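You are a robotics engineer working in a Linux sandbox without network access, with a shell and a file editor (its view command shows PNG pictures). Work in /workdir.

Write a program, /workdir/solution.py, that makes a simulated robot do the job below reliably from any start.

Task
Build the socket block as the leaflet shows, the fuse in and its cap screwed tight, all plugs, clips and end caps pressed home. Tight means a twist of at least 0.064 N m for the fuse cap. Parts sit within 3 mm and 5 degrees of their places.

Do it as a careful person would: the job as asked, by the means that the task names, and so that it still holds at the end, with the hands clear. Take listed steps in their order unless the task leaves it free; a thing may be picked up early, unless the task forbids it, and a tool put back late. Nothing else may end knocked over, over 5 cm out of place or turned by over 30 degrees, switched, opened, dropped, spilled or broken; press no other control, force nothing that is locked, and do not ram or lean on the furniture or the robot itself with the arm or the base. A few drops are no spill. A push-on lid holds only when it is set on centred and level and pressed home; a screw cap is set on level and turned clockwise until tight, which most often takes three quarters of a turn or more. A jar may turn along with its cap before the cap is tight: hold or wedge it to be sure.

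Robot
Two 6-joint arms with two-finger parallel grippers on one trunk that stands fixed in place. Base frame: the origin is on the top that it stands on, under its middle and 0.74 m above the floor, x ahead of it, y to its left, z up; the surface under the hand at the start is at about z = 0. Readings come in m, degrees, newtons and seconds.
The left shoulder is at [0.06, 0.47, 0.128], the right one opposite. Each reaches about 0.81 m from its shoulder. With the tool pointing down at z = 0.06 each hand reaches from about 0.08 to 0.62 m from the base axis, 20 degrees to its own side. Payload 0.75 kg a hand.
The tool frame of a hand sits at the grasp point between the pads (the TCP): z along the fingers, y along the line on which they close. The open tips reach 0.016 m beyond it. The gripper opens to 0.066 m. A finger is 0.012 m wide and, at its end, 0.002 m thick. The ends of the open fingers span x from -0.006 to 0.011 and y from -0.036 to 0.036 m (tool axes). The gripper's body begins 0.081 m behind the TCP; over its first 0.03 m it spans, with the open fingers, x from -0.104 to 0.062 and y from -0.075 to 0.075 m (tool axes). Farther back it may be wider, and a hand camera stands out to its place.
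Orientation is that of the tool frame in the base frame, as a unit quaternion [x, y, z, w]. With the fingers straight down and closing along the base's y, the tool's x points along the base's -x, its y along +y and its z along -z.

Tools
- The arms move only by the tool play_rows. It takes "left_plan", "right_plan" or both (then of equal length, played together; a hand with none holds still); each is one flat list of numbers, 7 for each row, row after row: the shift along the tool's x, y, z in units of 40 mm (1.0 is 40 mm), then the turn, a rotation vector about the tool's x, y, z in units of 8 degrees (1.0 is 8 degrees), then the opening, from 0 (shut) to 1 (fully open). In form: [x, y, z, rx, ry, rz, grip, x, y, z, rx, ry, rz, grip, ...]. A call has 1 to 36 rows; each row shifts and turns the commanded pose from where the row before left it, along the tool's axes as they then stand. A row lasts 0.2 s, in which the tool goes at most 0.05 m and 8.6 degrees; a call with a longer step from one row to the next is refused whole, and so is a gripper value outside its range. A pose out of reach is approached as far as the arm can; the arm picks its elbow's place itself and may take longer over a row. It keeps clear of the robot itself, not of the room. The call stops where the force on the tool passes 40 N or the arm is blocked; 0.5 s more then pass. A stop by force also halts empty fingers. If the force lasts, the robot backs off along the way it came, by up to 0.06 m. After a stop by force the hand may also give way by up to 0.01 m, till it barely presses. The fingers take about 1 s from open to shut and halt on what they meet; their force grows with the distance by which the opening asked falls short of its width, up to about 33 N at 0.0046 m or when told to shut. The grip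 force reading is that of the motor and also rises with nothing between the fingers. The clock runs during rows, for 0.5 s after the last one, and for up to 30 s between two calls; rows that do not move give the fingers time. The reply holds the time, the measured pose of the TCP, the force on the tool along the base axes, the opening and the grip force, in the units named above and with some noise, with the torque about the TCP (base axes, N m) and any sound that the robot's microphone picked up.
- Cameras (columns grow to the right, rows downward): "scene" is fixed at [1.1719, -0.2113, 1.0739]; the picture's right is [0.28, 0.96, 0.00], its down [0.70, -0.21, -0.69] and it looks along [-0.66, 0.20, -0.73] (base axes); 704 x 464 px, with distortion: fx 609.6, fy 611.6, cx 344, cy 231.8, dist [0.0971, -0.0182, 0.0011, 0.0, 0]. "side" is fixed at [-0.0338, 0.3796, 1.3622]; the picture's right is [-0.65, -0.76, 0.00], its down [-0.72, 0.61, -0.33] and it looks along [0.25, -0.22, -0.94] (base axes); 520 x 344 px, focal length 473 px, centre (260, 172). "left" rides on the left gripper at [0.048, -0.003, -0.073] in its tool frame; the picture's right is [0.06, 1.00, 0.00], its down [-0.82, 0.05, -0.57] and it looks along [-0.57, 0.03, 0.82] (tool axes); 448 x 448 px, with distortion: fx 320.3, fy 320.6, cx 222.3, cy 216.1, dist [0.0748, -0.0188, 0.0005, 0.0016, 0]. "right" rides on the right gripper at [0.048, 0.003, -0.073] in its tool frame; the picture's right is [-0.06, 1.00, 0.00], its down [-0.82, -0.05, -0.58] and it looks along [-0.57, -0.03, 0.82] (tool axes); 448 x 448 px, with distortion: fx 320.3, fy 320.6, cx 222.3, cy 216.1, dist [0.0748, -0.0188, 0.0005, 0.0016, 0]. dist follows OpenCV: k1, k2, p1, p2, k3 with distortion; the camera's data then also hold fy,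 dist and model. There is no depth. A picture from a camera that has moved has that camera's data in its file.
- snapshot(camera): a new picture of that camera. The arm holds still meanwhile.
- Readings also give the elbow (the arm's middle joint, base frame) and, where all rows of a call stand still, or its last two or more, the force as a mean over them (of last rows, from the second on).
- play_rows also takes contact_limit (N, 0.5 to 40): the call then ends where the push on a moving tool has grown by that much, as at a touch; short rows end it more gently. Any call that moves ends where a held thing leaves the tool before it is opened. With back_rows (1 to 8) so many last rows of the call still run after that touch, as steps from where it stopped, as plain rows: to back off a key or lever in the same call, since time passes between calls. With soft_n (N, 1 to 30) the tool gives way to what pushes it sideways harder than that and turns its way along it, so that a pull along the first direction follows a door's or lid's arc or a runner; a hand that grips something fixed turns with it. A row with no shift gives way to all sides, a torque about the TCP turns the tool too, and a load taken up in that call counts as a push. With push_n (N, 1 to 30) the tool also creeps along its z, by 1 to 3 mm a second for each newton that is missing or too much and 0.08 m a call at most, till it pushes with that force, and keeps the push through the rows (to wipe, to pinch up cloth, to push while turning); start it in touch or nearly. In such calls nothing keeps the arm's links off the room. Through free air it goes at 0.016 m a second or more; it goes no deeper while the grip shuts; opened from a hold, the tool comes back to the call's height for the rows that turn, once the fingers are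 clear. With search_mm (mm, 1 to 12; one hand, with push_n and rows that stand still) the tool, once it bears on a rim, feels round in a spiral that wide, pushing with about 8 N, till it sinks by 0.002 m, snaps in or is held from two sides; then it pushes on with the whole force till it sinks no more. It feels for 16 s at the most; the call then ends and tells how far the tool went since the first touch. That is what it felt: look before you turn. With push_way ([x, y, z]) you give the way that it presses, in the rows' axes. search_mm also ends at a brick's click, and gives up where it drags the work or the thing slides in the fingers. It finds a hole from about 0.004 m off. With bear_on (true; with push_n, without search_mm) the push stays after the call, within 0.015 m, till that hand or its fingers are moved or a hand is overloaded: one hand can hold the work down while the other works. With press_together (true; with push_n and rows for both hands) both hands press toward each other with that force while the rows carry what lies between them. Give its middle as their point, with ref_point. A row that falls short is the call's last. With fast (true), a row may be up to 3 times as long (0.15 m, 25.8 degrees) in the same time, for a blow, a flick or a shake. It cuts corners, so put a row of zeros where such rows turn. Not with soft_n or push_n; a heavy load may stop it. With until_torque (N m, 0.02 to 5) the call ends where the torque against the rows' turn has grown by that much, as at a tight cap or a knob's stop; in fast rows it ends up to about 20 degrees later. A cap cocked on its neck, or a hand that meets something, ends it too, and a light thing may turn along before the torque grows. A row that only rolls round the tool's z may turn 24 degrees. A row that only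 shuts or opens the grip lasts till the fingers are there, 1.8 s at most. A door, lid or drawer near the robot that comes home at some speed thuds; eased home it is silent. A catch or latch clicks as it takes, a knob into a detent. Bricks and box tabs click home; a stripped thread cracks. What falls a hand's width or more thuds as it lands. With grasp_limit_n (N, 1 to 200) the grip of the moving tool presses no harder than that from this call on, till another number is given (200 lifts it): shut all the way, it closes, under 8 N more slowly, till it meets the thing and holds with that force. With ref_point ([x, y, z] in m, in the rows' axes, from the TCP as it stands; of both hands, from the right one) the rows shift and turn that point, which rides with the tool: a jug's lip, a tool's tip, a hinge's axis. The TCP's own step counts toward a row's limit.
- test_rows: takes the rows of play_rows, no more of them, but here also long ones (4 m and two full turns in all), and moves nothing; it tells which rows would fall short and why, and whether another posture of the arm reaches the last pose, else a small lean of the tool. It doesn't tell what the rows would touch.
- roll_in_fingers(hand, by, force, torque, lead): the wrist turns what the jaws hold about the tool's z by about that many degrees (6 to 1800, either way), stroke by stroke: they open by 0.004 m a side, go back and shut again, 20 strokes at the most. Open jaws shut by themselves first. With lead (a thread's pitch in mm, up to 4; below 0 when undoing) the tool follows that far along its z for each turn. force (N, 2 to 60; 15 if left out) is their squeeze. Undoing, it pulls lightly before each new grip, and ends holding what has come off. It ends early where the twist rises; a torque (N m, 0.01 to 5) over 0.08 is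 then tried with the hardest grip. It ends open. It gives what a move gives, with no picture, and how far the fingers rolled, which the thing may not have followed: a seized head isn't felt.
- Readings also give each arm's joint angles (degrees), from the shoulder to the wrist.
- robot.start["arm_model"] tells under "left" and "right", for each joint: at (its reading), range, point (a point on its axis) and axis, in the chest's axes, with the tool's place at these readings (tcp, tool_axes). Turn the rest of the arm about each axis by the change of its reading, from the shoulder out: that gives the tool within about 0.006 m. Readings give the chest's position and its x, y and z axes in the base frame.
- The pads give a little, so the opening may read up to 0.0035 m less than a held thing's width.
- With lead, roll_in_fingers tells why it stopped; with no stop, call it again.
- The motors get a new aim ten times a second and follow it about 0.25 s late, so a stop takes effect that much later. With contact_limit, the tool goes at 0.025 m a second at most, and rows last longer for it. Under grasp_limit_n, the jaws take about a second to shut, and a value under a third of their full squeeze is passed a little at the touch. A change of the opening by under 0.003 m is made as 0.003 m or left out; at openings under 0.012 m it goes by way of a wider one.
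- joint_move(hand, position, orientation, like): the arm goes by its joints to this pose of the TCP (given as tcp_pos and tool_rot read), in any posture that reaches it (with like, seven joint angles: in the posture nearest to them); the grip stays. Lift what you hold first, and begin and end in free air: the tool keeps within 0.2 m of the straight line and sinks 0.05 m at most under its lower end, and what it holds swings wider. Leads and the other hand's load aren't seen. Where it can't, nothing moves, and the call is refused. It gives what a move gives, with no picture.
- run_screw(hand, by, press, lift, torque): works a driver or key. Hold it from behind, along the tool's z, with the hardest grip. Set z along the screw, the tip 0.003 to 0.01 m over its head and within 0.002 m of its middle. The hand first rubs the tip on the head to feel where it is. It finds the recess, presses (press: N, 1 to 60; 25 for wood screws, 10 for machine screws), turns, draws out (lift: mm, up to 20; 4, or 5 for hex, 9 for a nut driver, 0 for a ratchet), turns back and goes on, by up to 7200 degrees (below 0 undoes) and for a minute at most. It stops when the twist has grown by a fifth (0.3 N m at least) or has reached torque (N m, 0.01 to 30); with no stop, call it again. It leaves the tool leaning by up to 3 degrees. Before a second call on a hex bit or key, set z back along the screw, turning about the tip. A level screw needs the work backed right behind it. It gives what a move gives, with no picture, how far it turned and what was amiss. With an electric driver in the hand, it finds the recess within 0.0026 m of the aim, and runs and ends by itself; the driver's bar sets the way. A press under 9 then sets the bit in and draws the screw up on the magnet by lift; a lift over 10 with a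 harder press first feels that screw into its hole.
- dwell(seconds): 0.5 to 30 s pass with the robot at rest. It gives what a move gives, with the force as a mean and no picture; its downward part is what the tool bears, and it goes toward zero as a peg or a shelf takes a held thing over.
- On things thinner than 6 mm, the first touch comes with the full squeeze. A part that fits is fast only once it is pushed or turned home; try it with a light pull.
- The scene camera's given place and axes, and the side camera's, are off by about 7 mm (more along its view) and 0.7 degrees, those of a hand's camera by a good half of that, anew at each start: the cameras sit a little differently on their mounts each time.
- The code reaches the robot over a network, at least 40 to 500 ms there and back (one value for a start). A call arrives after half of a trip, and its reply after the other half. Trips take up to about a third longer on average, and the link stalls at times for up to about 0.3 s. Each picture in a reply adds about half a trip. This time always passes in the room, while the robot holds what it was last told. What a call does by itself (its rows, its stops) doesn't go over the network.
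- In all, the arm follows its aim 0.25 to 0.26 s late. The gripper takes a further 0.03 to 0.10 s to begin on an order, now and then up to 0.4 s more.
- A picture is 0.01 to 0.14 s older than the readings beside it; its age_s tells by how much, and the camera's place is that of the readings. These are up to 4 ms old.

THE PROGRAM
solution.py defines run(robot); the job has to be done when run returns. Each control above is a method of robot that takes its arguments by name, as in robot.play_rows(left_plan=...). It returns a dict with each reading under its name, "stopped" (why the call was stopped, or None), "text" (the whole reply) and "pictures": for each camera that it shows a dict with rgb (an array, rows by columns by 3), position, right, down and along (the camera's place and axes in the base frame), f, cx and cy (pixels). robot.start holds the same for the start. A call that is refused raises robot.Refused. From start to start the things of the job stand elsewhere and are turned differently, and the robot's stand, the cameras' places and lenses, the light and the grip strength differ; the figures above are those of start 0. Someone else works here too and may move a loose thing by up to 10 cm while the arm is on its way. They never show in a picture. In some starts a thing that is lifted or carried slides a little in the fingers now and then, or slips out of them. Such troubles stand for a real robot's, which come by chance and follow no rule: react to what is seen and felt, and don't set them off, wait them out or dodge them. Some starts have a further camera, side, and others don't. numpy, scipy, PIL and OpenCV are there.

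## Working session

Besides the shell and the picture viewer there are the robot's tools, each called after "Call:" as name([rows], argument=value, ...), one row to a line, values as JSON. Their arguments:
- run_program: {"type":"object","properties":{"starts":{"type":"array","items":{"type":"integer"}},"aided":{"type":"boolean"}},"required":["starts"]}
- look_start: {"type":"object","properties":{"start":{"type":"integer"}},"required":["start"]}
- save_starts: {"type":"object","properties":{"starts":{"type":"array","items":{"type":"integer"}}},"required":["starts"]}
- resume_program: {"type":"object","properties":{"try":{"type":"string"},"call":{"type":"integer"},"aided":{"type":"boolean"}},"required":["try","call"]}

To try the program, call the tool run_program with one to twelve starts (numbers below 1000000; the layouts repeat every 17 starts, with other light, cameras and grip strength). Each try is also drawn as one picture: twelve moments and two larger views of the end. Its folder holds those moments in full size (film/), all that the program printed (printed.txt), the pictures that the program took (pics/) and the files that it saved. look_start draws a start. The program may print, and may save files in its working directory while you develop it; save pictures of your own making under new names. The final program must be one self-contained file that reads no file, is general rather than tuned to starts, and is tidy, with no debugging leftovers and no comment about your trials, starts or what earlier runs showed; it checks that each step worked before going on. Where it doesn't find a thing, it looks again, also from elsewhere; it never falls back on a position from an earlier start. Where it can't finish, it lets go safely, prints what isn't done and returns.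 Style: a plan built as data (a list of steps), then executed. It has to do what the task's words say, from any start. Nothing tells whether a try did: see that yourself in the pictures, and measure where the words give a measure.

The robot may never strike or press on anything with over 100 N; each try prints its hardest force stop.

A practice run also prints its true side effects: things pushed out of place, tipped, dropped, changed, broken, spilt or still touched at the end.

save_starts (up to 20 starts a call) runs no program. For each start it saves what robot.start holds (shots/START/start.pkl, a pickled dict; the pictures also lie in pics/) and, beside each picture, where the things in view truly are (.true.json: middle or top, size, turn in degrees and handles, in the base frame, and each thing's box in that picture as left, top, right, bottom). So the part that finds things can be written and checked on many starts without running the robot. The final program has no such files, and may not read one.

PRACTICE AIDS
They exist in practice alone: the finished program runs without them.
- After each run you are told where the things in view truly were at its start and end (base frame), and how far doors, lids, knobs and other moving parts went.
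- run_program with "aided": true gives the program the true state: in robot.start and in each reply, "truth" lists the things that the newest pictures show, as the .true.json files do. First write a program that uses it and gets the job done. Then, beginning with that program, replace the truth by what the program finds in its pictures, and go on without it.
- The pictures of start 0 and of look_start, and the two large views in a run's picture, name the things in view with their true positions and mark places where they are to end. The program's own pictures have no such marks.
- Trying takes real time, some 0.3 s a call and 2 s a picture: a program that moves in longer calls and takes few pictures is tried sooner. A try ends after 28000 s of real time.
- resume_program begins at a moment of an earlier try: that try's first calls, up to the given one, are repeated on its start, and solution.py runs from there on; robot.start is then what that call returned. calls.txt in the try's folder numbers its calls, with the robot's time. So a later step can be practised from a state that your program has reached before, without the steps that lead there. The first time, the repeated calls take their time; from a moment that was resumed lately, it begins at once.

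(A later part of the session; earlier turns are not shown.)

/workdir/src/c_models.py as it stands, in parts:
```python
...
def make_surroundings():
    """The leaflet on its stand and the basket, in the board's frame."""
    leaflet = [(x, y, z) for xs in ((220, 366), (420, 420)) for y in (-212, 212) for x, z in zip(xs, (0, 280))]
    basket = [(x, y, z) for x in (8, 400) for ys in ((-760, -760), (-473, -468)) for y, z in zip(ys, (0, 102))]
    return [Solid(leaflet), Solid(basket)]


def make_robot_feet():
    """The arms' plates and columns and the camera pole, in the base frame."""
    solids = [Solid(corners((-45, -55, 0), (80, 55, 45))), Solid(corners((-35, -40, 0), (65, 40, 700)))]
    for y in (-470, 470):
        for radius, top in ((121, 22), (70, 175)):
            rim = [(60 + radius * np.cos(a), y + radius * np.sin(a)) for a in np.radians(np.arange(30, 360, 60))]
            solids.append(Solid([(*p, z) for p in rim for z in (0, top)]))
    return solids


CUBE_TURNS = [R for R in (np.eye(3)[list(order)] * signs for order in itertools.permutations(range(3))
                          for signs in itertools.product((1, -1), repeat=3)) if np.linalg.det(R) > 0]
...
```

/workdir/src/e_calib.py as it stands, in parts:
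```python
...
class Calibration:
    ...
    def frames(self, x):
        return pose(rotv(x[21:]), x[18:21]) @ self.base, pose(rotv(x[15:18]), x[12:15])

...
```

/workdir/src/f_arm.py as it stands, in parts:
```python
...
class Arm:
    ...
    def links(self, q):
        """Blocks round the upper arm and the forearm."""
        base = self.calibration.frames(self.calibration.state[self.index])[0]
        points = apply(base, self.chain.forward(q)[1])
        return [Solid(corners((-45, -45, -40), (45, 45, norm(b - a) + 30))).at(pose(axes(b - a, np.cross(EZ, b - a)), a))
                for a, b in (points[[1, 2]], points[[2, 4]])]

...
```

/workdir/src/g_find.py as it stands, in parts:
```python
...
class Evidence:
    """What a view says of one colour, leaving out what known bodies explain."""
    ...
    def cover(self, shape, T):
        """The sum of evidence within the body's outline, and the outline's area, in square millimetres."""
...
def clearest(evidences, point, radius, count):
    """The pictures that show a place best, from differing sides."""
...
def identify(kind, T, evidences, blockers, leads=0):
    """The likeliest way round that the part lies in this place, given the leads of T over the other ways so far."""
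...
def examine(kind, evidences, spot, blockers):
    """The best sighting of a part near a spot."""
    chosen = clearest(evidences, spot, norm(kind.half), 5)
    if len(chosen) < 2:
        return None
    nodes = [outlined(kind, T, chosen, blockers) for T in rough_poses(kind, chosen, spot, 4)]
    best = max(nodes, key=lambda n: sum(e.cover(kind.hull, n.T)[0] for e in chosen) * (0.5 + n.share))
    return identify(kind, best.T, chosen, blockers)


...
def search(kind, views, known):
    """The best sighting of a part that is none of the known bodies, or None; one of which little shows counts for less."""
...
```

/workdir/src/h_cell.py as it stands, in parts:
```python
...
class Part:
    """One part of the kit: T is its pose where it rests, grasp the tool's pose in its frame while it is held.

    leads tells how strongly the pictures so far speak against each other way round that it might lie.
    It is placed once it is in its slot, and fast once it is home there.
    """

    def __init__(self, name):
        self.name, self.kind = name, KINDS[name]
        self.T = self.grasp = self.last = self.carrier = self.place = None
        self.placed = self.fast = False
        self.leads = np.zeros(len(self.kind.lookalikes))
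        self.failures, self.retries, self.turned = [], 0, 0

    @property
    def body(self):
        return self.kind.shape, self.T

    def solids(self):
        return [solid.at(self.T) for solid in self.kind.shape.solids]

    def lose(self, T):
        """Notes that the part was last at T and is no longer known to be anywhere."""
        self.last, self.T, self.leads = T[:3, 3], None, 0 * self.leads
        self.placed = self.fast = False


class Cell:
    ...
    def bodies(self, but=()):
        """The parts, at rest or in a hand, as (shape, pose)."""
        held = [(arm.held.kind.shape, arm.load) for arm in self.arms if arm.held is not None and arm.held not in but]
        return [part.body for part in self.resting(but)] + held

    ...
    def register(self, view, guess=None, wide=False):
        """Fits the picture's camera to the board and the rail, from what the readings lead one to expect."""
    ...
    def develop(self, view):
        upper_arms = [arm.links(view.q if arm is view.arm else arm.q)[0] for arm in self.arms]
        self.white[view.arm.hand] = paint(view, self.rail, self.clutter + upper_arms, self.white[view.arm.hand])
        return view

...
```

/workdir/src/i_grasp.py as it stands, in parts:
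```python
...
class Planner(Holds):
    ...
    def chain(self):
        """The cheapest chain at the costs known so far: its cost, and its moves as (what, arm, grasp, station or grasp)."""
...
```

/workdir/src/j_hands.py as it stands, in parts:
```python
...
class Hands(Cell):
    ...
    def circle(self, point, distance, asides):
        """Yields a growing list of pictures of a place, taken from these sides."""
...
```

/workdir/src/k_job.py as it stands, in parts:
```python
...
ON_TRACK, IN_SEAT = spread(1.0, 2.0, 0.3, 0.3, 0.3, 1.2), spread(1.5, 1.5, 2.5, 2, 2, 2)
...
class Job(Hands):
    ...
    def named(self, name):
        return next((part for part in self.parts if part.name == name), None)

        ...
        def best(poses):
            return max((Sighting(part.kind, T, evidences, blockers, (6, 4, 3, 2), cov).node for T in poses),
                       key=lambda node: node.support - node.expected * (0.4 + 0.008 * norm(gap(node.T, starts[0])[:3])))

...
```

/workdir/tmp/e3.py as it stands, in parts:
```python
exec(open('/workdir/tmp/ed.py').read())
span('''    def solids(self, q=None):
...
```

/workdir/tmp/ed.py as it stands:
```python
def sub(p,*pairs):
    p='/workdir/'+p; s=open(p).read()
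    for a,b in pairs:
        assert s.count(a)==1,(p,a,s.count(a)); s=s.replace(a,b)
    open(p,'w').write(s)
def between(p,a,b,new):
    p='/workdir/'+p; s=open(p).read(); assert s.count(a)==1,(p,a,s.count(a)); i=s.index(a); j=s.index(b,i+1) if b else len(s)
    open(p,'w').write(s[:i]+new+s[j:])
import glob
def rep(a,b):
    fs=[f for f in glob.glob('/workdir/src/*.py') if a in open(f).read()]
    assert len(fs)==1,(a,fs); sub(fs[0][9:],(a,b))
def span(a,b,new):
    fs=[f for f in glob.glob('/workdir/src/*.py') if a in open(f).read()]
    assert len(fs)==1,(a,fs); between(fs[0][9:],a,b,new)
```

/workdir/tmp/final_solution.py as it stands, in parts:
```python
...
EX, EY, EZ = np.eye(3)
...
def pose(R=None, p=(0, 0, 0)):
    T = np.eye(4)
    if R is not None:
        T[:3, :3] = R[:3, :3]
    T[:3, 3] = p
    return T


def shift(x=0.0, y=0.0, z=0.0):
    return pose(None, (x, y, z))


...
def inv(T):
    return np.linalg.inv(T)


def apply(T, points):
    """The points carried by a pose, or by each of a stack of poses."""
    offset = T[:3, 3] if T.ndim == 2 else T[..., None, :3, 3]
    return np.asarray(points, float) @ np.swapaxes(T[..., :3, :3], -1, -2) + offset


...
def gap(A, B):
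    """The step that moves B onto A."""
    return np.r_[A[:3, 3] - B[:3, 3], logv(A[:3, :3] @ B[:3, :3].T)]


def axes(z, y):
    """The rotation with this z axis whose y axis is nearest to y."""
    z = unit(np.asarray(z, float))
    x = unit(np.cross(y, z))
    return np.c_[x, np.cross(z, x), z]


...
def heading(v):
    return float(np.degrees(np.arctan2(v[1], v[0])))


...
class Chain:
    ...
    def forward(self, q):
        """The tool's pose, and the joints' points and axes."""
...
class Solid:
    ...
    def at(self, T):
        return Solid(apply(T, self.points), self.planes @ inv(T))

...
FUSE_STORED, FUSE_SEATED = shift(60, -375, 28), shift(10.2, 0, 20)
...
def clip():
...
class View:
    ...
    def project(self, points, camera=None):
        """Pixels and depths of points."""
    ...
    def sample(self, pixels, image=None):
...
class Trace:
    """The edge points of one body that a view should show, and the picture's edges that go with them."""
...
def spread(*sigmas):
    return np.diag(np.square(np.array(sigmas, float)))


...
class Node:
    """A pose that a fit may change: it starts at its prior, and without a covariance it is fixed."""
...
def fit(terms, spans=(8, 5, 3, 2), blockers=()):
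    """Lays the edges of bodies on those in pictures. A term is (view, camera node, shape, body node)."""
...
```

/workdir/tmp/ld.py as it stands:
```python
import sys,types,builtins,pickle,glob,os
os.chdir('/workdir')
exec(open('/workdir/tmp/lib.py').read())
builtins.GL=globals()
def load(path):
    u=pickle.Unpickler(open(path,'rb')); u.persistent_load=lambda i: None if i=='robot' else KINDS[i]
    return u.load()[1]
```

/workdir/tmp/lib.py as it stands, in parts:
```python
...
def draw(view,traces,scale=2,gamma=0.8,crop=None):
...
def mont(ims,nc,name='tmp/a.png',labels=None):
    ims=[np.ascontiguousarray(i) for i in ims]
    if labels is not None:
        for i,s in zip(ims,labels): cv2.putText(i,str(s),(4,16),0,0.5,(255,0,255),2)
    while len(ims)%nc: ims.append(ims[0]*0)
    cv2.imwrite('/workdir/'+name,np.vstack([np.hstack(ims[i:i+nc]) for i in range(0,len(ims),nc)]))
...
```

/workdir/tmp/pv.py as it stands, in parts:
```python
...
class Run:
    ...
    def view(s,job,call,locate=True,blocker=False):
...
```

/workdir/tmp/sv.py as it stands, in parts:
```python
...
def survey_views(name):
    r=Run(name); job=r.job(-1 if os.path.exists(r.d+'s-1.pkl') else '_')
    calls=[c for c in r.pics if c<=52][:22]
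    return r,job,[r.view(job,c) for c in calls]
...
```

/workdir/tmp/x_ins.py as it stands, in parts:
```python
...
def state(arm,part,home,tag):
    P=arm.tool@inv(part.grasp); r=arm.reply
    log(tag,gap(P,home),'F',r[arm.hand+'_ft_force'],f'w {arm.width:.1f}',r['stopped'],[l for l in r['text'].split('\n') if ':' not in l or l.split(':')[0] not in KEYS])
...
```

View /workdir/tmp/a.png

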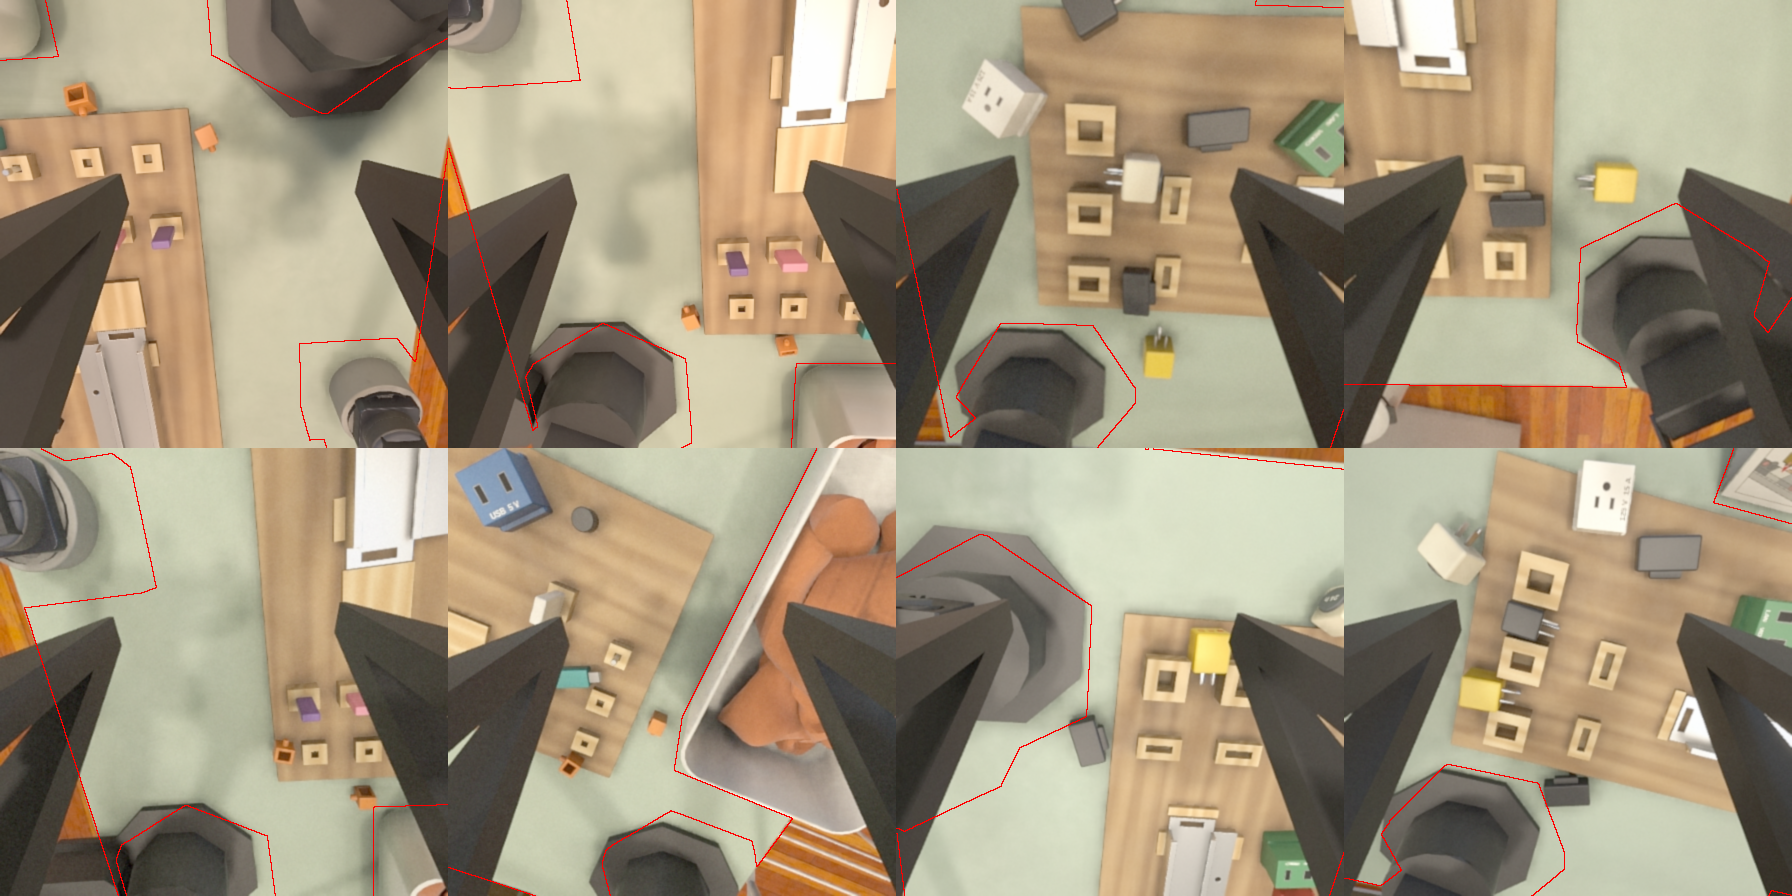

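```bash
cd /workdir && export OMP_NUM_THREADS=1 && sed -n 1,60p src/e_calib.py; grep -n "clutter\|calibration.base" src/*.py; cat > tmp/sv6.py <<'EOF'
src=open('/workdir/tmp/sv.py').read().split("if __name__")[0]; exec(src)
ims=[]
for name in sys.argv[1:]:
    r,job,views=survey_views(name)
    ev=[Evidence(v,'black',[]) for v in views]
    for arm in job.arms:
      B=job.calibration.frames(job.calibration.state[arm.index])[0]; print(name,arm.hand,B[:3,3],heading(B[:3,0]),apply(B,arm.chain.shoulder),apply(job.calibration.base,arm.chain.shoulder))
      for e in (clearest(ev,apply(B,np.array([80,arm.side*420,10.])),30,2)*2)[:2]:
        g=np.stack(np.meshgrid(np.arange(-150,150,1.),np.arange(-150,150,1.),20,indexing='ij'),-1)[:,:,0]+(60,arm.side*470,0)
        a=np.uint8(255*(np.clip(e.view.sample(e.view.project(apply(B,g))[0]),0,255)/255)**.6)[:,:,::-1].copy()
        for rad in (100,110,120): cv2.circle(a,(150,150),rad,(0,0,255),1)
        ims.append(a)
mont(ims,4)
EOF
python3 tmp/sv6.py 026_start9 031_start57 031_start55
```

```text
# ---------------------------------------------------------------- calibration

class Trouble(Exception):
    """A step did not go as planned."""


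class Slip(Trouble):
    """A part has left the fingers."""


class Calibration:
    """A Kalman filter for the gap between what the arms read and where the cameras see them.

    Each arm has joint offsets, the give of its joints under load, a step of its tool and a step of its base.
    """
    SIGMAS = np.array([2.5] * 6 + [0, 0.1, 0.1, 0.3, 0.3, 0] + [1, 1, 1, 0.4, 0.4, 0.4] + [1.5, 1.5, 1.5, 0.3, 0.3, 0.3])
    NOISE = spread(0.25, 0.25, 0.25, 0.07, 0.07, 0.07)

    def __init__(self, base):
        self.base = base
        self.state = np.zeros((2, len(self.SIGMAS)))
        self.forget()

    def forget(self):
        """Keeps the estimate as a first guess, but no longer trusts it."""
        self.cov = np.diag(np.tile(self.SIGMAS, 2) ** 2)
        self.loosen(12, 1.0, 1.0)

    def loosen(self, slide, twist, height=0.0):
        """Allows for a move of the board."""
        n = len(self.SIGMAS)
        common = np.zeros((2 * n, 6))
        common[n - 6:n] = common[-6:] = np.eye(6)
        self.cov += common @ spread(slide, slide, height, 0, 0, twist) @ common.T

    def frames(self, x):
        return pose(rotv(x[21:]), x[18:21]) @ self.base, pose(rotv(x[15:18]), x[12:15])

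    def place(self, arm, q, x=None):
        """Where the tool truly is at these joint readings."""
        x = self.state[arm.index] if x is None else x
        base, tool = self.frames(x)
        return base @ arm.chain.forward(q + x[:6] + x[6:12] * arm.chain.loads(q))[0] @ tool

    def solve(self, arm, T):
        """The joint readings at which the tool truly is at T."""
        x = self.state[arm.index]
        base, tool = self.frames(x)
        q = arm.chain.inverse(inv(base) @ T @ inv(tool)) - x[:6]
        return q - x[6:12] * arm.chain.loads(q - x[6:12] * arm.chain.loads(q))

    def camera(self, arm, q):
        """The camera's expected pose as a node, and how that changes with the state."""
        x = self.state[arm.index]
        T = self.place(arm, q) @ arm.mount
        H = np.zeros((6,) + self.state.shape)
        for k, step in enumerate(0.01 * np.eye(len(x))):
            H[:, arm.index, k] = 100 * gap(self.place(arm, q, x + step) @ arm.mount, T)
src/f_arm.py:154:        local = self.calibration.base[:3, :3].T @ force
src/g_find.py:73:def paint(view, rail, clutter, white):
src/g_find.py:76:    layers = {0: [TABLE], 1: BOARD.solids[:1], 2: BOARD.solids[1:], 3: [s.at(rail) for s in RAIL.solids], CLUTTER: clutter}
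src/h_cell.py:58:        self.clutter = make_surroundings() + [solid.at(self.calibration.base) for solid in make_robot_feet()]
src/h_cell.py:65:        solids = BOARD.solids + [solid.at(self.rail) for solid in RAIL.solids] + self.clutter
src/h_cell.py:179:        self.white[view.arm.hand] = paint(view, self.rail, self.clutter + upper_arms, self.white[view.arm.hand])
src/i_grasp.py:100:    places, other = cell.calibration.base @ meeting_places(), holder.partner
src/i_grasp.py:116:    kind, base, solids = part.kind, cell.calibration.base, cell.obstacles(but=[part])
src/j_hands.py:20:        return self.arms[int(point[1] < self.calibration.base[1, 3])]
src/j_hands.py:26:        bearing = heading(apply(self.calibration.base, arm.chain.shoulder) - point)
src/k_job.py:223:            felt = self.calibration.base[:3, :3] @ arm.reply[arm.hand + "_ft_force"]
026_start9 left [-310.01  -34.05   -0.07] -0.271727943952949 [-248.39  435.56  128.85] [-251.12  412.81  127.9 ]
026_start9 right [-309.85  -36.69    1.72] -0.03927620209580985 [-250.23 -506.83  128.91] [-241.64 -527.14  127.9 ]
031_start57 left [-316.46  -88.12   -0.85] 0.011573415122103865 [-256.3   381.46  128.15] [-250.74  361.58  127.9 ]
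031_start57 right [-316.6   -87.75    1.69] -0.04966720033415036 [-256.34 -557.94  129.14] [-236.61 -578.32  127.9 ]
031_start55 left [-316.91   14.47   -0.48] 0.4350400780972056 [-260.75  484.72  128.28] [-250.68  486.65  128.  ]
031_start55 right [-316.62   14.25   -0.61] 0.456952522849372 [-253.5  -455.12  128.16] [-257.22 -453.33  128.  ]
```

View /workdir/tmp/a.png

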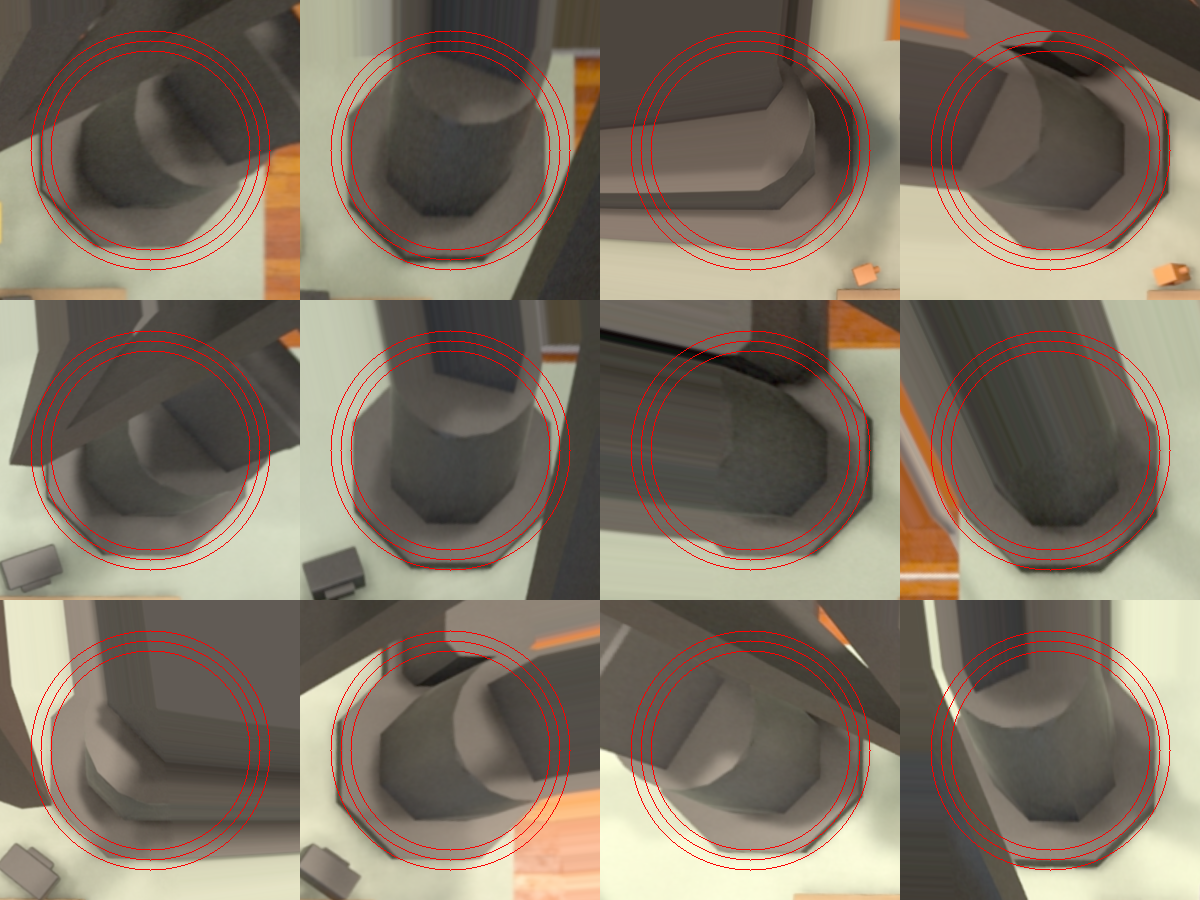

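```bash
cd /workdir && export OMP_NUM_THREADS=1 && sed -n 52,70p src/c_models.py && python3 - <<'EOF'
exec(open('/workdir/tmp/ed.py').read())
rep('''        for radius, top in ((121, 22), (70, 175)):
            rim = [(60 + radius * np.cos(a), y + radius * np.sin(a)) for a in np.radians(np.arange(30, 360, 60))]
''','''        for radius, top in ((114, 22), (70, 175)):
            rim = [(60 + radius * np.cos(a), y + radius * np.sin(a)) for a in np.radians(np.arange(22.5, 360, 45))]
''')
rep('''CUBE_TURNS = [R for R''','''SURROUNDINGS, ROBOT_FEET = make_surroundings(), make_robot_feet()
CUBE_TURNS = [R for R''')
rep('''        self.clutter = make_surroundings() + [solid.at(self.calibration.base) for solid in make_robot_feet()]
''','''
    @property
    def clutter(self):
        return SURROUNDINGS + [solid.at(self.arms[0].base) for solid in ROBOT_FEET]
''')
rep('''        base = self.calibration.frames(self.calibration.state[self.index])[0]
        points = apply(base, self.chain.forward(q)[1])
''','''        points = apply(self.base, self.chain.forward(q)[1])
''')
rep('''    @property
    def tool(self):
''','''    @property
    def base(self):
        return self.calibration.frames(self.calibration.state[self.index])[0]

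    @property
    def tool(self):
''')
rep('''    best = max(nodes, key=lambda n: sum(e.cover(kind.hull, n.T)[0] for e in chosen) * (0.5 + n.share))
    return identify(kind, best.T, chosen, blockers)
''','''    T = max(nodes, key=lambda n: sum(e.cover(kind.hull, n.T)[0] for e in chosen) * (0.5 + n.share)).T
    return identify(kind, pose(axes(T[:3, 2], EZ + 0.01), T[:3, 3]) if kind.is_round else T, chosen, blockers)
''')
EOF
(python3 tmp/sv.py runs/027_* runs/029_start4[23] runs/030_start5[01] runs/024_start[12469] > tmp/o1.txt 2>&1 &  python3 tmp/sv.py runs/031_start5[79] runs/031_start60 runs/026_* runs/028_* runs/024_start1? > tmp/o2.txt 2>&1; wait); cat tmp/o1.txt tmp/o2.txt
```

```text
class Hand:
    """A gripper as a body that hides what lies behind it."""
    reach = 260.0

    def __init__(self, width):
        self.solids = make_gripper(round(width))

    def entry(self, points, eye):
        best = np.full(len(points), np.inf)
        for solid in self.solids:
            slope = (points - eye) @ solid.planes[:, :3].T
            t = -(solid.planes @ np.r_[eye, 1]) / np.where(np.abs(slope) < 1e-9, 1e-9, slope)
            near, far = np.where(slope < 0, t, 0).max(1), np.where(slope < 0, np.inf, t).min(1)
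            best = np.where(near < far, np.minimum(best, near), best)
        return best


027_start29 23s fuse cap 1 q1.86 e0.82
027_start30 21s fuse cap 1 q1.88 e0.89
027_start31 23s fuse cap 1 q1.95 e0.92
027_start32 23s fuse cap 1 q1.96 e0.92
027_start33 26s fuse cap 1 q1.68 e0.80
027_start34 27s fuse cap 1 q1.92 e0.90
027_start35 23s fuse cap 1 q1.96 e0.92
027_start36 25s fuse cap 1 q1.96 e0.93
029_start42 23s white stick 0 q1.58 e0.56 | fuse cap 1 q2.01 e0.93
029_start43 21s fuse cap 1 q1.92 e0.91
030_start50 27s plug timer WRONG 999 q1.19 e0.52 | fuse cap 1 q1.89 e0.81
030_start51 25s fuse cap 1 q1.69 e0.72
024_start1 23s fuse cap 1 q1.89 e0.90
024_start2 25s fuse cap 1 q1.89 e0.90
024_start4 22s fuse cap 1 q1.84 e0.83
024_start6 21s fuse cap 1 q2.05 e0.93
024_start9 22s fuse cap 1 q1.93 e0.92
031_start57 24s fuse cap 1 q1.94 e0.92
031_start59 29s white outlet 0 q1.65 e0.64 | fuse cap 1 q1.91 e0.91
031_start60 20s fuse cap 1 q1.92 e0.92
026_start0 24s fuse cap 1 q2.07 e0.91
026_start12 22s fuse cap 0 q1.78 e0.82
026_start15 25s fuse cap 1 q1.85 e0.90
026_start3 21s fuse cap 1 q1.98 e0.91
026_start5 21s fuse cap 1 q1.87 e0.92
026_start9 19s fuse cap 1 q1.93 e0.93
028_start2 22s white stick 0 q1.64 e0.58 | fuse cap 1 q1.91 e0.91
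028_start30 19s fuse cap 1 q1.89 e0.90
028_start31 23s fuse cap 1 q1.96 e0.92
028_start34 25s fuse cap 1 q1.93 e0.89
024_start12 21s fuse cap 0 q1.80 e0.83
024_start14 25s fuse cap 1 q1.95 e0.90
024_start15 28s fuse cap 1 q1.84 e0.89
```

```bash
cd /workdir && export OMP_NUM_THREADS=1 && cat > tmp/fz.py <<'EOF'
import sys,cv2,numpy as np,glob
ims=[]
for f in sys.argv[1:]:
    im=cv2.imread(f); g=(im[:,:,1]>200)&(im[:,:,0]<110)&(im[:,:,2]<110); y,x=np.nonzero(g)
    c=(float(x.mean()),float(y.mean())+15)
    a=cv2.resize(cv2.getRectSubPix(im,(200,200),c),None,fx=2,fy=2,interpolation=cv2.INTER_CUBIC); cv2.putText(a,f.split('/')[-1],(4,16),0,0.5,(255,0,255),2); ims.append(a)
while len(ims)%4: ims.append(ims[0]*0)
cv2.imwrite('/workdir/tmp/a.png',np.vstack([np.hstack(ims[i:i+4]) for i in range(0,len(ims),4)]))
EOF
d=runs/031_start57; python3 tmp/fz.py $d/v0694_[2-5]_*.jpg $d/v0704_* $d/v0720_* $d/v0789_[67]* $d/v0858_[7890]*; sed -n '/=== step 8/,/=== step 9/p' runs/031_start56/log.txt | grep -av "feel [0-2]" | cut -c1-150 | sed -n 14,70p
```

```text
[648] inspect 1 fuse [ 0.31  0.33  0.3  -0.06 -0.66  0.  ] share 0.85 of 17 lead 99 width 4.8 <cam 0.91/136 ok 0.6>
[648] plan fuse [('fit', 'left', 0)]
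[653] inspect 2 fuse [ 0.18  0.21  0.99 -0.05 -0.46 -0.  ] share 0.83 of 34 lead 99 width 4.8 <cam 0.89/252 ok 1.4> <cam 0.93/299 ok 0.8>
[653] measure switch module [ 0.08  0.11 -0.08 -0.35  0.16 -0.31] edges 0.82/276 at [ -0.43 126.55  38.06] -90.4 rail [-0.66 -0.53 -0.07]
[660]   hover [0. 0.] [-0.26 -0.24  1.42 -0.04 -0.05  0.17]
[664]   feel 3 [ 1.03 -0.54  0.8  -0.34 -0.13 -0.25] [2.6, -1.5, 10.2]
[666] inspect 1 fuse [ 0.17 -0.03  0.26  0.01 -0.33  0.  ] share 0.83 of 17 lead 99 width 4.8 
[668]   hover [-0.2  0. ] [-0.24 -0.14  2.74  0.01 -0.2   0.28]
[672]   feel 3 [ 0.04 -0.45  0.82 -0.24 -0.19 -0.25] [-4.8, 3.9, 6.6]
[674] inspect 1 fuse [ 0.29 -0.42  0.26  0.08 -0.4   0.  ] share 0.89 of 18 lead 99 width 4.8 
[675]   hover [-0.2  0.4] [-0.35  0.09  2.31  0.08  0.16 -0.08]
[679]   feel 3 [ 0.62 -0.76  0.61 -0.4  -0.23 -0.09] [5.1, -5.5, 16.7]
[681] inspect 1 fuse [ 0.81 -0.5   0.01  0.1   1.04 -0.  ] share 0.89 of 17 lead 99 width 4.8 
[685]   hover [-0.2  0.6] [ 0.17  0.88  2.23  0.07 -0.1  -0.08]
[689]   feel 3 [-0.26 -0.16  0.43 -0.15 -0.24  0.01] [-5.5, 6.2, 5.7]
[691] inspect 1 fuse [-0.15 -0.21  0.21  0.04 -0.67  0.  ] share 0.79 of 17 lead 99 width 4.8 
[692]   hover [0.  0.8] [-0.04  0.78  2.42 -0.03 -0.05  0.17]
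[696]   feel 3 [ 0.03  0.05  0.01 -0.34 -0.13 -0.1 ] [0.7, -1.2, 12.3]
[698] inspect 1 fuse [ 0.43 -0.3  -0.09  0.06  0.93 -0.  ] share 0.78 of 18 lead 99 width 4.8 
[700]   hover [0. 1.] [-0.05  1.28  1.71 -0.13  0.01  0.01]
[704]   feel 3 [ 0.73  0.45  0.12 -0.24 -0.19  0.16] [5.4, -7.1, 12.4]
[706] inspect 1 fuse [ 0.62 -0.14 -0.23  0.04  1.47 -0.  ] share 0.76 of 18 lead 99 width 4.8 
[708]   hover [-0.6  0.8] [-0.55  0.57  1.73 -0.04 -0.05  0.27]
[712]   feel 3 [-0.76  0.55  0.03 -0.09 -0.14  0.  ] [6.5, -7.5, 15.7]
[714] inspect 1 fuse [ 1.31 -0.14  0.44  0.02  0.02 -0.  ] share 0.72 of 19 lead 99 width 4.8 
[720]   hover [0.  1.2] [0.26 1.   2.62 0.03 0.06 0.02]
[724]   feel 3 [ 0.15  1.36  0.21 -0.19 -0.09  0.01] [-3.5, 3.3, 7.0]
[726] inspect 1 fuse [ 1.19 -0.18  0.28  0.02  0.47 -0.  ] share 0.65 of 20 lead 99 width 4.8 
[728]   hover [-1.  -0.8] [-0.75 -0.82  2.42  0.02  0.05 -0.08]
[732]   feel 3 [ 0.22 -1.49  0.24 -0.42 -0.49  0.16] [-1.4, 1.8, 5.9]
[734] inspect 1 fuse [ 2.45 -0.25  1.42  0.04  5.07  0.  ] share 0.87 of 21 lead 99 width 4.8 
[734] TROUBLE Slip('the fuse has slid in the left hand') 
[735] plan fuse [('fit', 'left', 5)]
[741] inspect 2 fuse [ 0.13 -0.09 -0.37 -0.01  0.43 -0.  ] share 0.81 of 38 lead 99 width 4.8 <cam 0.88/225 ok 1.4> <cam 0.92/300 ok 0.7>
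[741] measure switch module [-0.12  0.02  0.01  0.28 -0.02  0.03] edges 0.81/283 at [ -0.7  126.58  38.07] -90.3 rail [-0.54 -0.54 -0.08]
[746]   hover [0. 0.] [-0.32 -0.44  1.33 -0.22 -0.1  -0.02]
[749]   sink 1 [ 0.27  0.71  5.94  0.08 -0.26 -0.19]
[750]   sink 2 [ 0.13  0.75  0.23  0.22 -0.19  0.09]
[750]   sink 3 [ 0.13  0.75  0.23  0.22 -0.19  0.09]
[750]   sink None [ 0.13  0.75  0.23  0.22 -0.19  0.09]
[750]   sink 1 [ 0.13  0.75 12.23  0.22 -0.19  0.09]
[751]   sink 2 [ 0.02  0.74  1.38  0.1  -0.11  0.13]
[751]   sink 3 [ 0.02  0.74  1.38  0.1  -0.11  0.13]
[751]   sink None [ 0.02  0.74  1.38  0.1  -0.11  0.13]
[759] measure switch module [-0.13 -0.25  0.07  0.16 -0.13  0.32] edges 0.79/277 at [ -0.66 126.22  38.14] -90.0 rail [-0.52 -0.42  0.01]
[763] measure fuse [-0.19  0.73  0.74 -0.32  0.17  0.  ] edges 0.82/27 at [ -0.86 116.71  58.88] 30.1 rail [-0.52 -0.4   0.03]
[763] RESULT fuse False [-0.19  0.73  0.74 -0.32  0.17 -0.  ]
[763] saved s8 {'snap': 2}
[763] === step 9 fuse cap t 1455.5
```

View /workdir/tmp/a.png

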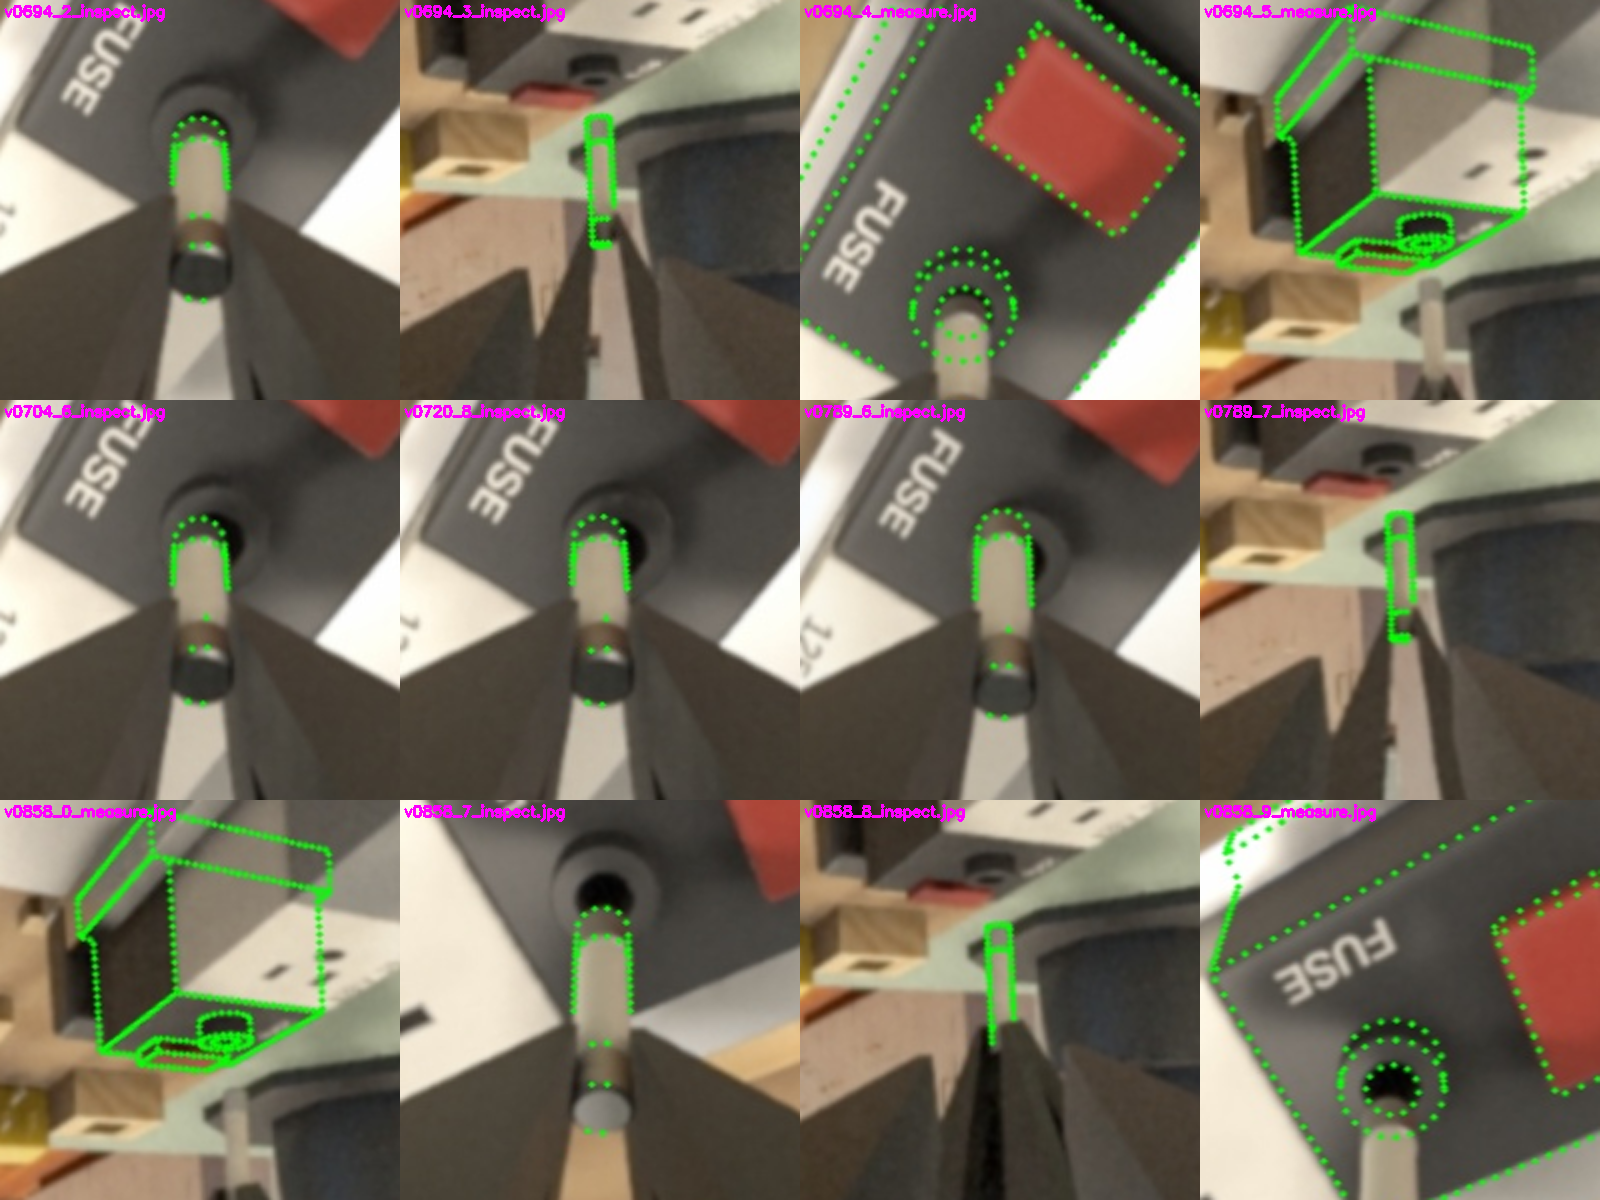

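```bash
cd /workdir && export OMP_NUM_THREADS=1 && sed -n 60,92p src/e_calib.py; cat > tmp/fz2.py <<'EOF'
exec(open('/workdir/tmp/pv.py').read())
r=Run(sys.argv[1]); job=r.job(7); a,b=map(int,sys.argv[2:4])
sw=job.named('switch module'); print(sw.T[:3,3])
for c in r.pics:
    if a<=c<=b:
        v=r.view(job,c,locate=False); node,H=job.register(v); v.pose=node.T; job.develop(v)
        e=gap(node.T,node.prior)
        n=Node(sw.T,ON_TRACK); fit([(v,Node(v.pose),sw.kind.shape,n)],(6,4,3,2),job.bodies([sw]))
        tool=node.T@inv(v.arm.mount); pt=node.prior@inv(v.arm.mount)
        print(c,v.arm.hand,f'{node.share:.2f}/{node.expected:.0f}','tool seen-pred',gap(tool,pt),'hole',(n.T@FUSE_SEATED)[:3,3],f'{n.share:.2f}','tool',tool[:3,3],'q',v.q.round(1))
EOF
python3 tmp/fz2.py 031_start57 686 860
```

```text
            H[:, arm.index, k] = 100 * gap(self.place(arm, q, x + step) @ arm.mount, T)
        H = H.reshape(6, -1)
        return Node(T, H @ self.cov @ H.T + self.NOISE), H

    def learn(self, node, H):
        """Takes in a camera's node after it was fitted to its picture."""
        gain = self.cov @ H.T @ node.info
        self.state += (gain @ gap(node.T, node.prior)).reshape(self.state.shape)
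        self.cov -= gain @ (inv(node.info) - node.cov) @ gain.T


def finger_edges(side):
    edges = Shape(1.0)
    outline = [(13.6, 14 * side, -12), (8, 2 * side, 16)], [(8, 0, 16), (-1.9, 0, 16)], [(-1.9, 0, 16), (-20.3, 5.05 * side, -35)]
    for a, b in outline:
        edges.edge(a, b, EX - EZ)
    return edges.done()


def find_mount(view, given, width):
    """The hand camera's true place on its gripper, from the outline of the open fingers."""
    fingers = [(finger_edges(side), Node(shift(0, side * width / 2))) for side in (-1, 1)]
    cov = spread(4, 3, 5, 0.25, 0.25, 0.25)
    dark = copy.copy(view)
    lit = np.repeat(view.image.max(2)[:, :, None] > 82, 3, 2)
    dark.image = cv2.GaussianBlur(200 * lit.astype(np.float32), (0, 0), 1.0)
    tries = [Node(shift(*offset) @ given, cov, given) for offset in itertools.product((-4, 0, 4), repeat=3)]
    for node in tries:
        fit([(dark, node, *finger) for finger in fingers], (20, 14, 10, 7, 4))
    node = Node(max(tries, key=lambda n: n.support).T, cov, given)
    fit([(view, node, *finger) for finger in fingers], (4, 3, 2, 2))
    return node

[ -1.06 127.24  37.91]
689 left 0.94/147 tool seen-pred [-0.16 -0.33  0.48 -0.16  0.01 -0.05] hole [ -1.06 117.07  57.93] 0.00 tool [  20.39 -140.75  252.97] q [-66.4 -65.4  75.2  32.9  27.2  37.9]
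693 right 0.92/300 tool seen-pred [ 0.12  0.07  0.08 -0.02  0.05 -0.05] hole [ -1.49 116.75  57.96] 0.83 tool [ 81.28 -29.07 142.44] q [ 42.7 -28.5  33.7  56.1  76.2 -90.6]
694 left 0.88/252 tool seen-pred [-0.06  0.02  0.27  0.03  0.   -0.01] hole [ -1.31 117.04  58.13] 0.73 tool [ -1.28 115.81 113.26] q [-45.4 -73.2  94.2  -3.   69.6  16.3]
704 left 0.88/253 tool seen-pred [-0.06 -0.12  0.39  0.   -0.01 -0.01] hole [ -1.27 117.13  58.05] 0.74 tool [ -0.9  113.26 106.49] q [-45.5 -72.5  94.6  -3.1  68.2  16.3]
712 left 0.89/253 tool seen-pred [-0.1  -0.22  0.33 -0.01 -0.   -0.02] hole [ -1.25 117.17  58.02] 0.74 tool [  0.53 113.88 108.8 ] q [-45.2 -72.5  94.1  -3.2  68.9  16.3]
720 left 0.87/251 tool seen-pred [ 0.12 -0.12  0.23  0.   -0.03  0.  ] hole [ -0.95 117.11  58.05] 0.74 tool [ -1.15 113.74 106.29] q [-45.4 -72.6  94.8  -3.3  68.1  16.3]
729 left 0.88/253 tool seen-pred [-0.04 -0.06  0.27  0.01 -0.   -0.01] hole [ -0.96 117.03  58.12] 0.72 tool [ -1.66 114.87 106.35] q [-45.3 -73.   95.3  -3.4  67.8  16.4]
738 left 0.88/250 tool seen-pred [-0.07 -0.11  0.4   0.   -0.01 -0.01] hole [ -1.24 117.14  58.12] 0.74 tool [ -1.   113.96 107.38] q [-45.4 -72.8  94.9  -3.3  68.   16.5]
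745 left 0.88/250 tool seen-pred [-0.24  0.02  0.33  0.02  0.02 -0.01] hole [ -1.26 117.1   58.05] 0.74 tool [ -0.24 113.99 106.44] q [-45.3 -72.5  94.6  -3.3  68.3  16.6]
754 left 0.89/253 tool seen-pred [ 0.05 -0.05  0.2   0.01 -0.01 -0.01] hole [ -1.13 117.13  58.07] 0.73 tool [ -1.78 113.68 107.76] q [-45.5 -72.6  94.5  -3.2  68.8  16.2]
762 left 0.89/249 tool seen-pred [ 0.08 -0.06  0.22  0.01 -0.02 -0.01] hole [ -1.13 117.15  58.1 ] 0.72 tool [ -1.36 114.23 108.08] q [-45.4 -72.8  94.7  -3.3  68.4  16.3]
772 left 0.89/245 tool seen-pred [-0.1   0.06  0.31  0.03  0.   -0.  ] hole [ -1.29 117.11  58.03] 0.74 tool [  0.97 113.99 107.02] q [-45.3 -72.6  94.7  -3.   67.9  16.2]
782 left 0.88/248 tool seen-pred [ 0.12 -0.07  0.25  0.01 -0.03 -0.02] hole [ -1.03 117.12  57.94] 0.74 tool [ -1.02 112.5  108.18] q [-45.6 -72.6  94.4  -3.2  68.5  16. ]
788 right 0.92/301 tool seen-pred [ 0.1   0.06  0.07 -0.03  0.05 -0.04] hole [ -1.42 116.68  57.96] 0.81 tool [ 80.52 -28.51 141.81] q [ 42.8 -28.8  34.4  56.3  75.7 -90.9]
789 left 0.89/259 tool seen-pred [ 0.01 -0.06  0.29  0.   -0.01 -0.01] hole [ -1.17 117.02  58.12] 0.70 tool [ -2.68 116.2  114.02] q [-45.3 -73.2  94.   -3.4  70.2  16.5]
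800 left 0.85/244 tool seen-pred [ 0.09 -0.03  0.3   0.01 -0.03 -0.03] hole [ -1.04 116.87  58.09] 0.69 tool [ -0.62 114.98 108.68] q [-44.5 -76.3  99.4  -4.8  61.6  17.9]
812 left 0.84/245 tool seen-pred [ 0.09  0.03  0.28  0.02 -0.03 -0.02] hole [ -0.99 116.76  58.15] 0.67 tool [ -0.85 114.66 106.94] q [-44.5 -76.2  99.6  -5.   61.2  18.2]
819 left 0.83/246 tool seen-pred [ 0.01  0.04  0.27  0.03 -0.01 -0.03] hole [ -1.11 116.77  58.17] 0.64 tool [ -1.89 115.28 107.2 ] q [-44.6 -76.4  99.8  -5.   61.1  18.1]
826 left 0.84/247 tool seen-pred [ 0.07  0.    0.31  0.02 -0.03 -0.03] hole [ -1.11 116.75  58.18] 0.63 tool [ -1.76 115.53 107.  ] q [-44.5 -76.5 100.   -5.1  61.   18.2]
833 left 0.83/250 tool seen-pred [-0.03  0.02  0.22  0.02 -0.   -0.03] hole [ -1.09 116.85  58.12] 0.66 tool [ -2.19 115.75 107.7 ] q [-44.5 -76.2  99.3  -5.   62.   18.1]
843 left 0.87/240 tool seen-pred [ 0.04  0.03  0.25  0.02 -0.01 -0.02] hole [ -1.02 116.83  58.07] 0.68 tool [  0.64 114.24 107.12] q [-44.4 -76.   99.3  -5.   61.3  18.2]
851 left 0.82/256 tool seen-pred [ 0.02  0.04  0.36  0.02 -0.02 -0.02] hole [ -1.2  116.87  58.16] 0.64 tool [ -1.81 116.04 107.34] q [-44.4 -76.5  99.9  -5.1  61.2  18.1]
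857 right 0.90/307 tool seen-pred [ 0.1   0.04  0.01 -0.03  0.03 -0.04] hole [ -1.55 116.76  57.96] 0.79 tool [ 81.41 -32.04 141.6 ] q [ 42.5 -28.8  34.4  55.9  76.5 -90.8]
858 left 0.64/161 tool seen-pred [-0.17 -0.06  0.09  0.    0.01 -0.03] hole [ -1.15 117.15  57.62] 0.72 tool [ -1.62 117.47 116.06] q [-46.5 -79.4 102.   -0.1  58.2 -15.6]
```

```bash
cd /workdir && export OMP_NUM_THREADS=1 && cat > tmp/fz3.py <<'EOF'
exec(open('/workdir/tmp/pv.py').read())
r=Run('031_start57'); job=r.job(7); fuse=job.named('fuse'); fuse.T=None
sw=job.named('switch module'); sw.T=shift(-0.3,-0.2)@sw.T
s=r.view(job,693); v=r.view(job,694); arm=v.arm; tool=v.pose@inv(arm.mount); print(tool, arm.mount[:3,3])
for P0 in [(-1.5,118.5,88),(-1.5,117,88),(-1.5,119.5,86),(-1.5,116,91)]:
    n=Node(pose(np.eye(3),P0),spread(3,3,3,1,1,1)); fit([(w,Node(w.pose),fuse.kind.shape,n) for w in (v,s)],(6,4,3,2)); print(n.T[:3,3],n.T[:3,2],n.share,n.expected,(inv(tool)@n.T)[:3,3])
G=inv(tool)@n.T; ims=[]
for c in (693,694,704,729,762,843):
    w=r.view(job,c); P=n.T if c<700 else w.pose@inv(arm.mount)@G
    a=draw(w,[Trace(w,w.pose,fuse.kind.shape,P).search(2),Trace(w,w.pose,sw.kind.shape,sw.T).search(2)],6,0.6,(w.project(apply(P,np.array([0,0,-10.])))[0],42)); ims.append(a); print(c,apply(P,np.array([0,0,-16.])))
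mont(ims,3)
EOF
python3 tmp/fz3.py
```

```text
[[ -0.5    0.87  -0.    -1.28]
 [  0.87   0.5   -0.   115.81]
 [  0.    -0.    -1.   113.26]
 [  0.     0.     0.     1.  ]] [ 47.85  -4.1  -69.86]
[ -3.11 118.93  87.91] [-0. -0.  1.] 0.8633544006730511 46.3395731537323 [ 3.57  0.07 25.36]
[ -2.05 117.31  88.31] [-0. -0.  1.] 0.6611570403194629 44.18738860311858 [ 1.65  0.17 24.96]
[ -3.09 118.9   87.84] [-0. -0.  1.] 0.8695672527865475 46.33354079452376 [ 3.54  0.07 25.43]
[ -1.24 115.66  88.82] [ 0. -0.  1.] 0.5780304466941826 42.28661131719848 [-0.19  0.05 24.45]
693 [ -1.24 115.68  72.82]
694 [ -1.24 115.68  72.82]
704 [ -0.84 112.97  66.07]
729 [ -1.62 114.3   65.97]
762 [ -1.36 113.84  67.69]
843 [  2.81 110.2   66.96]
```

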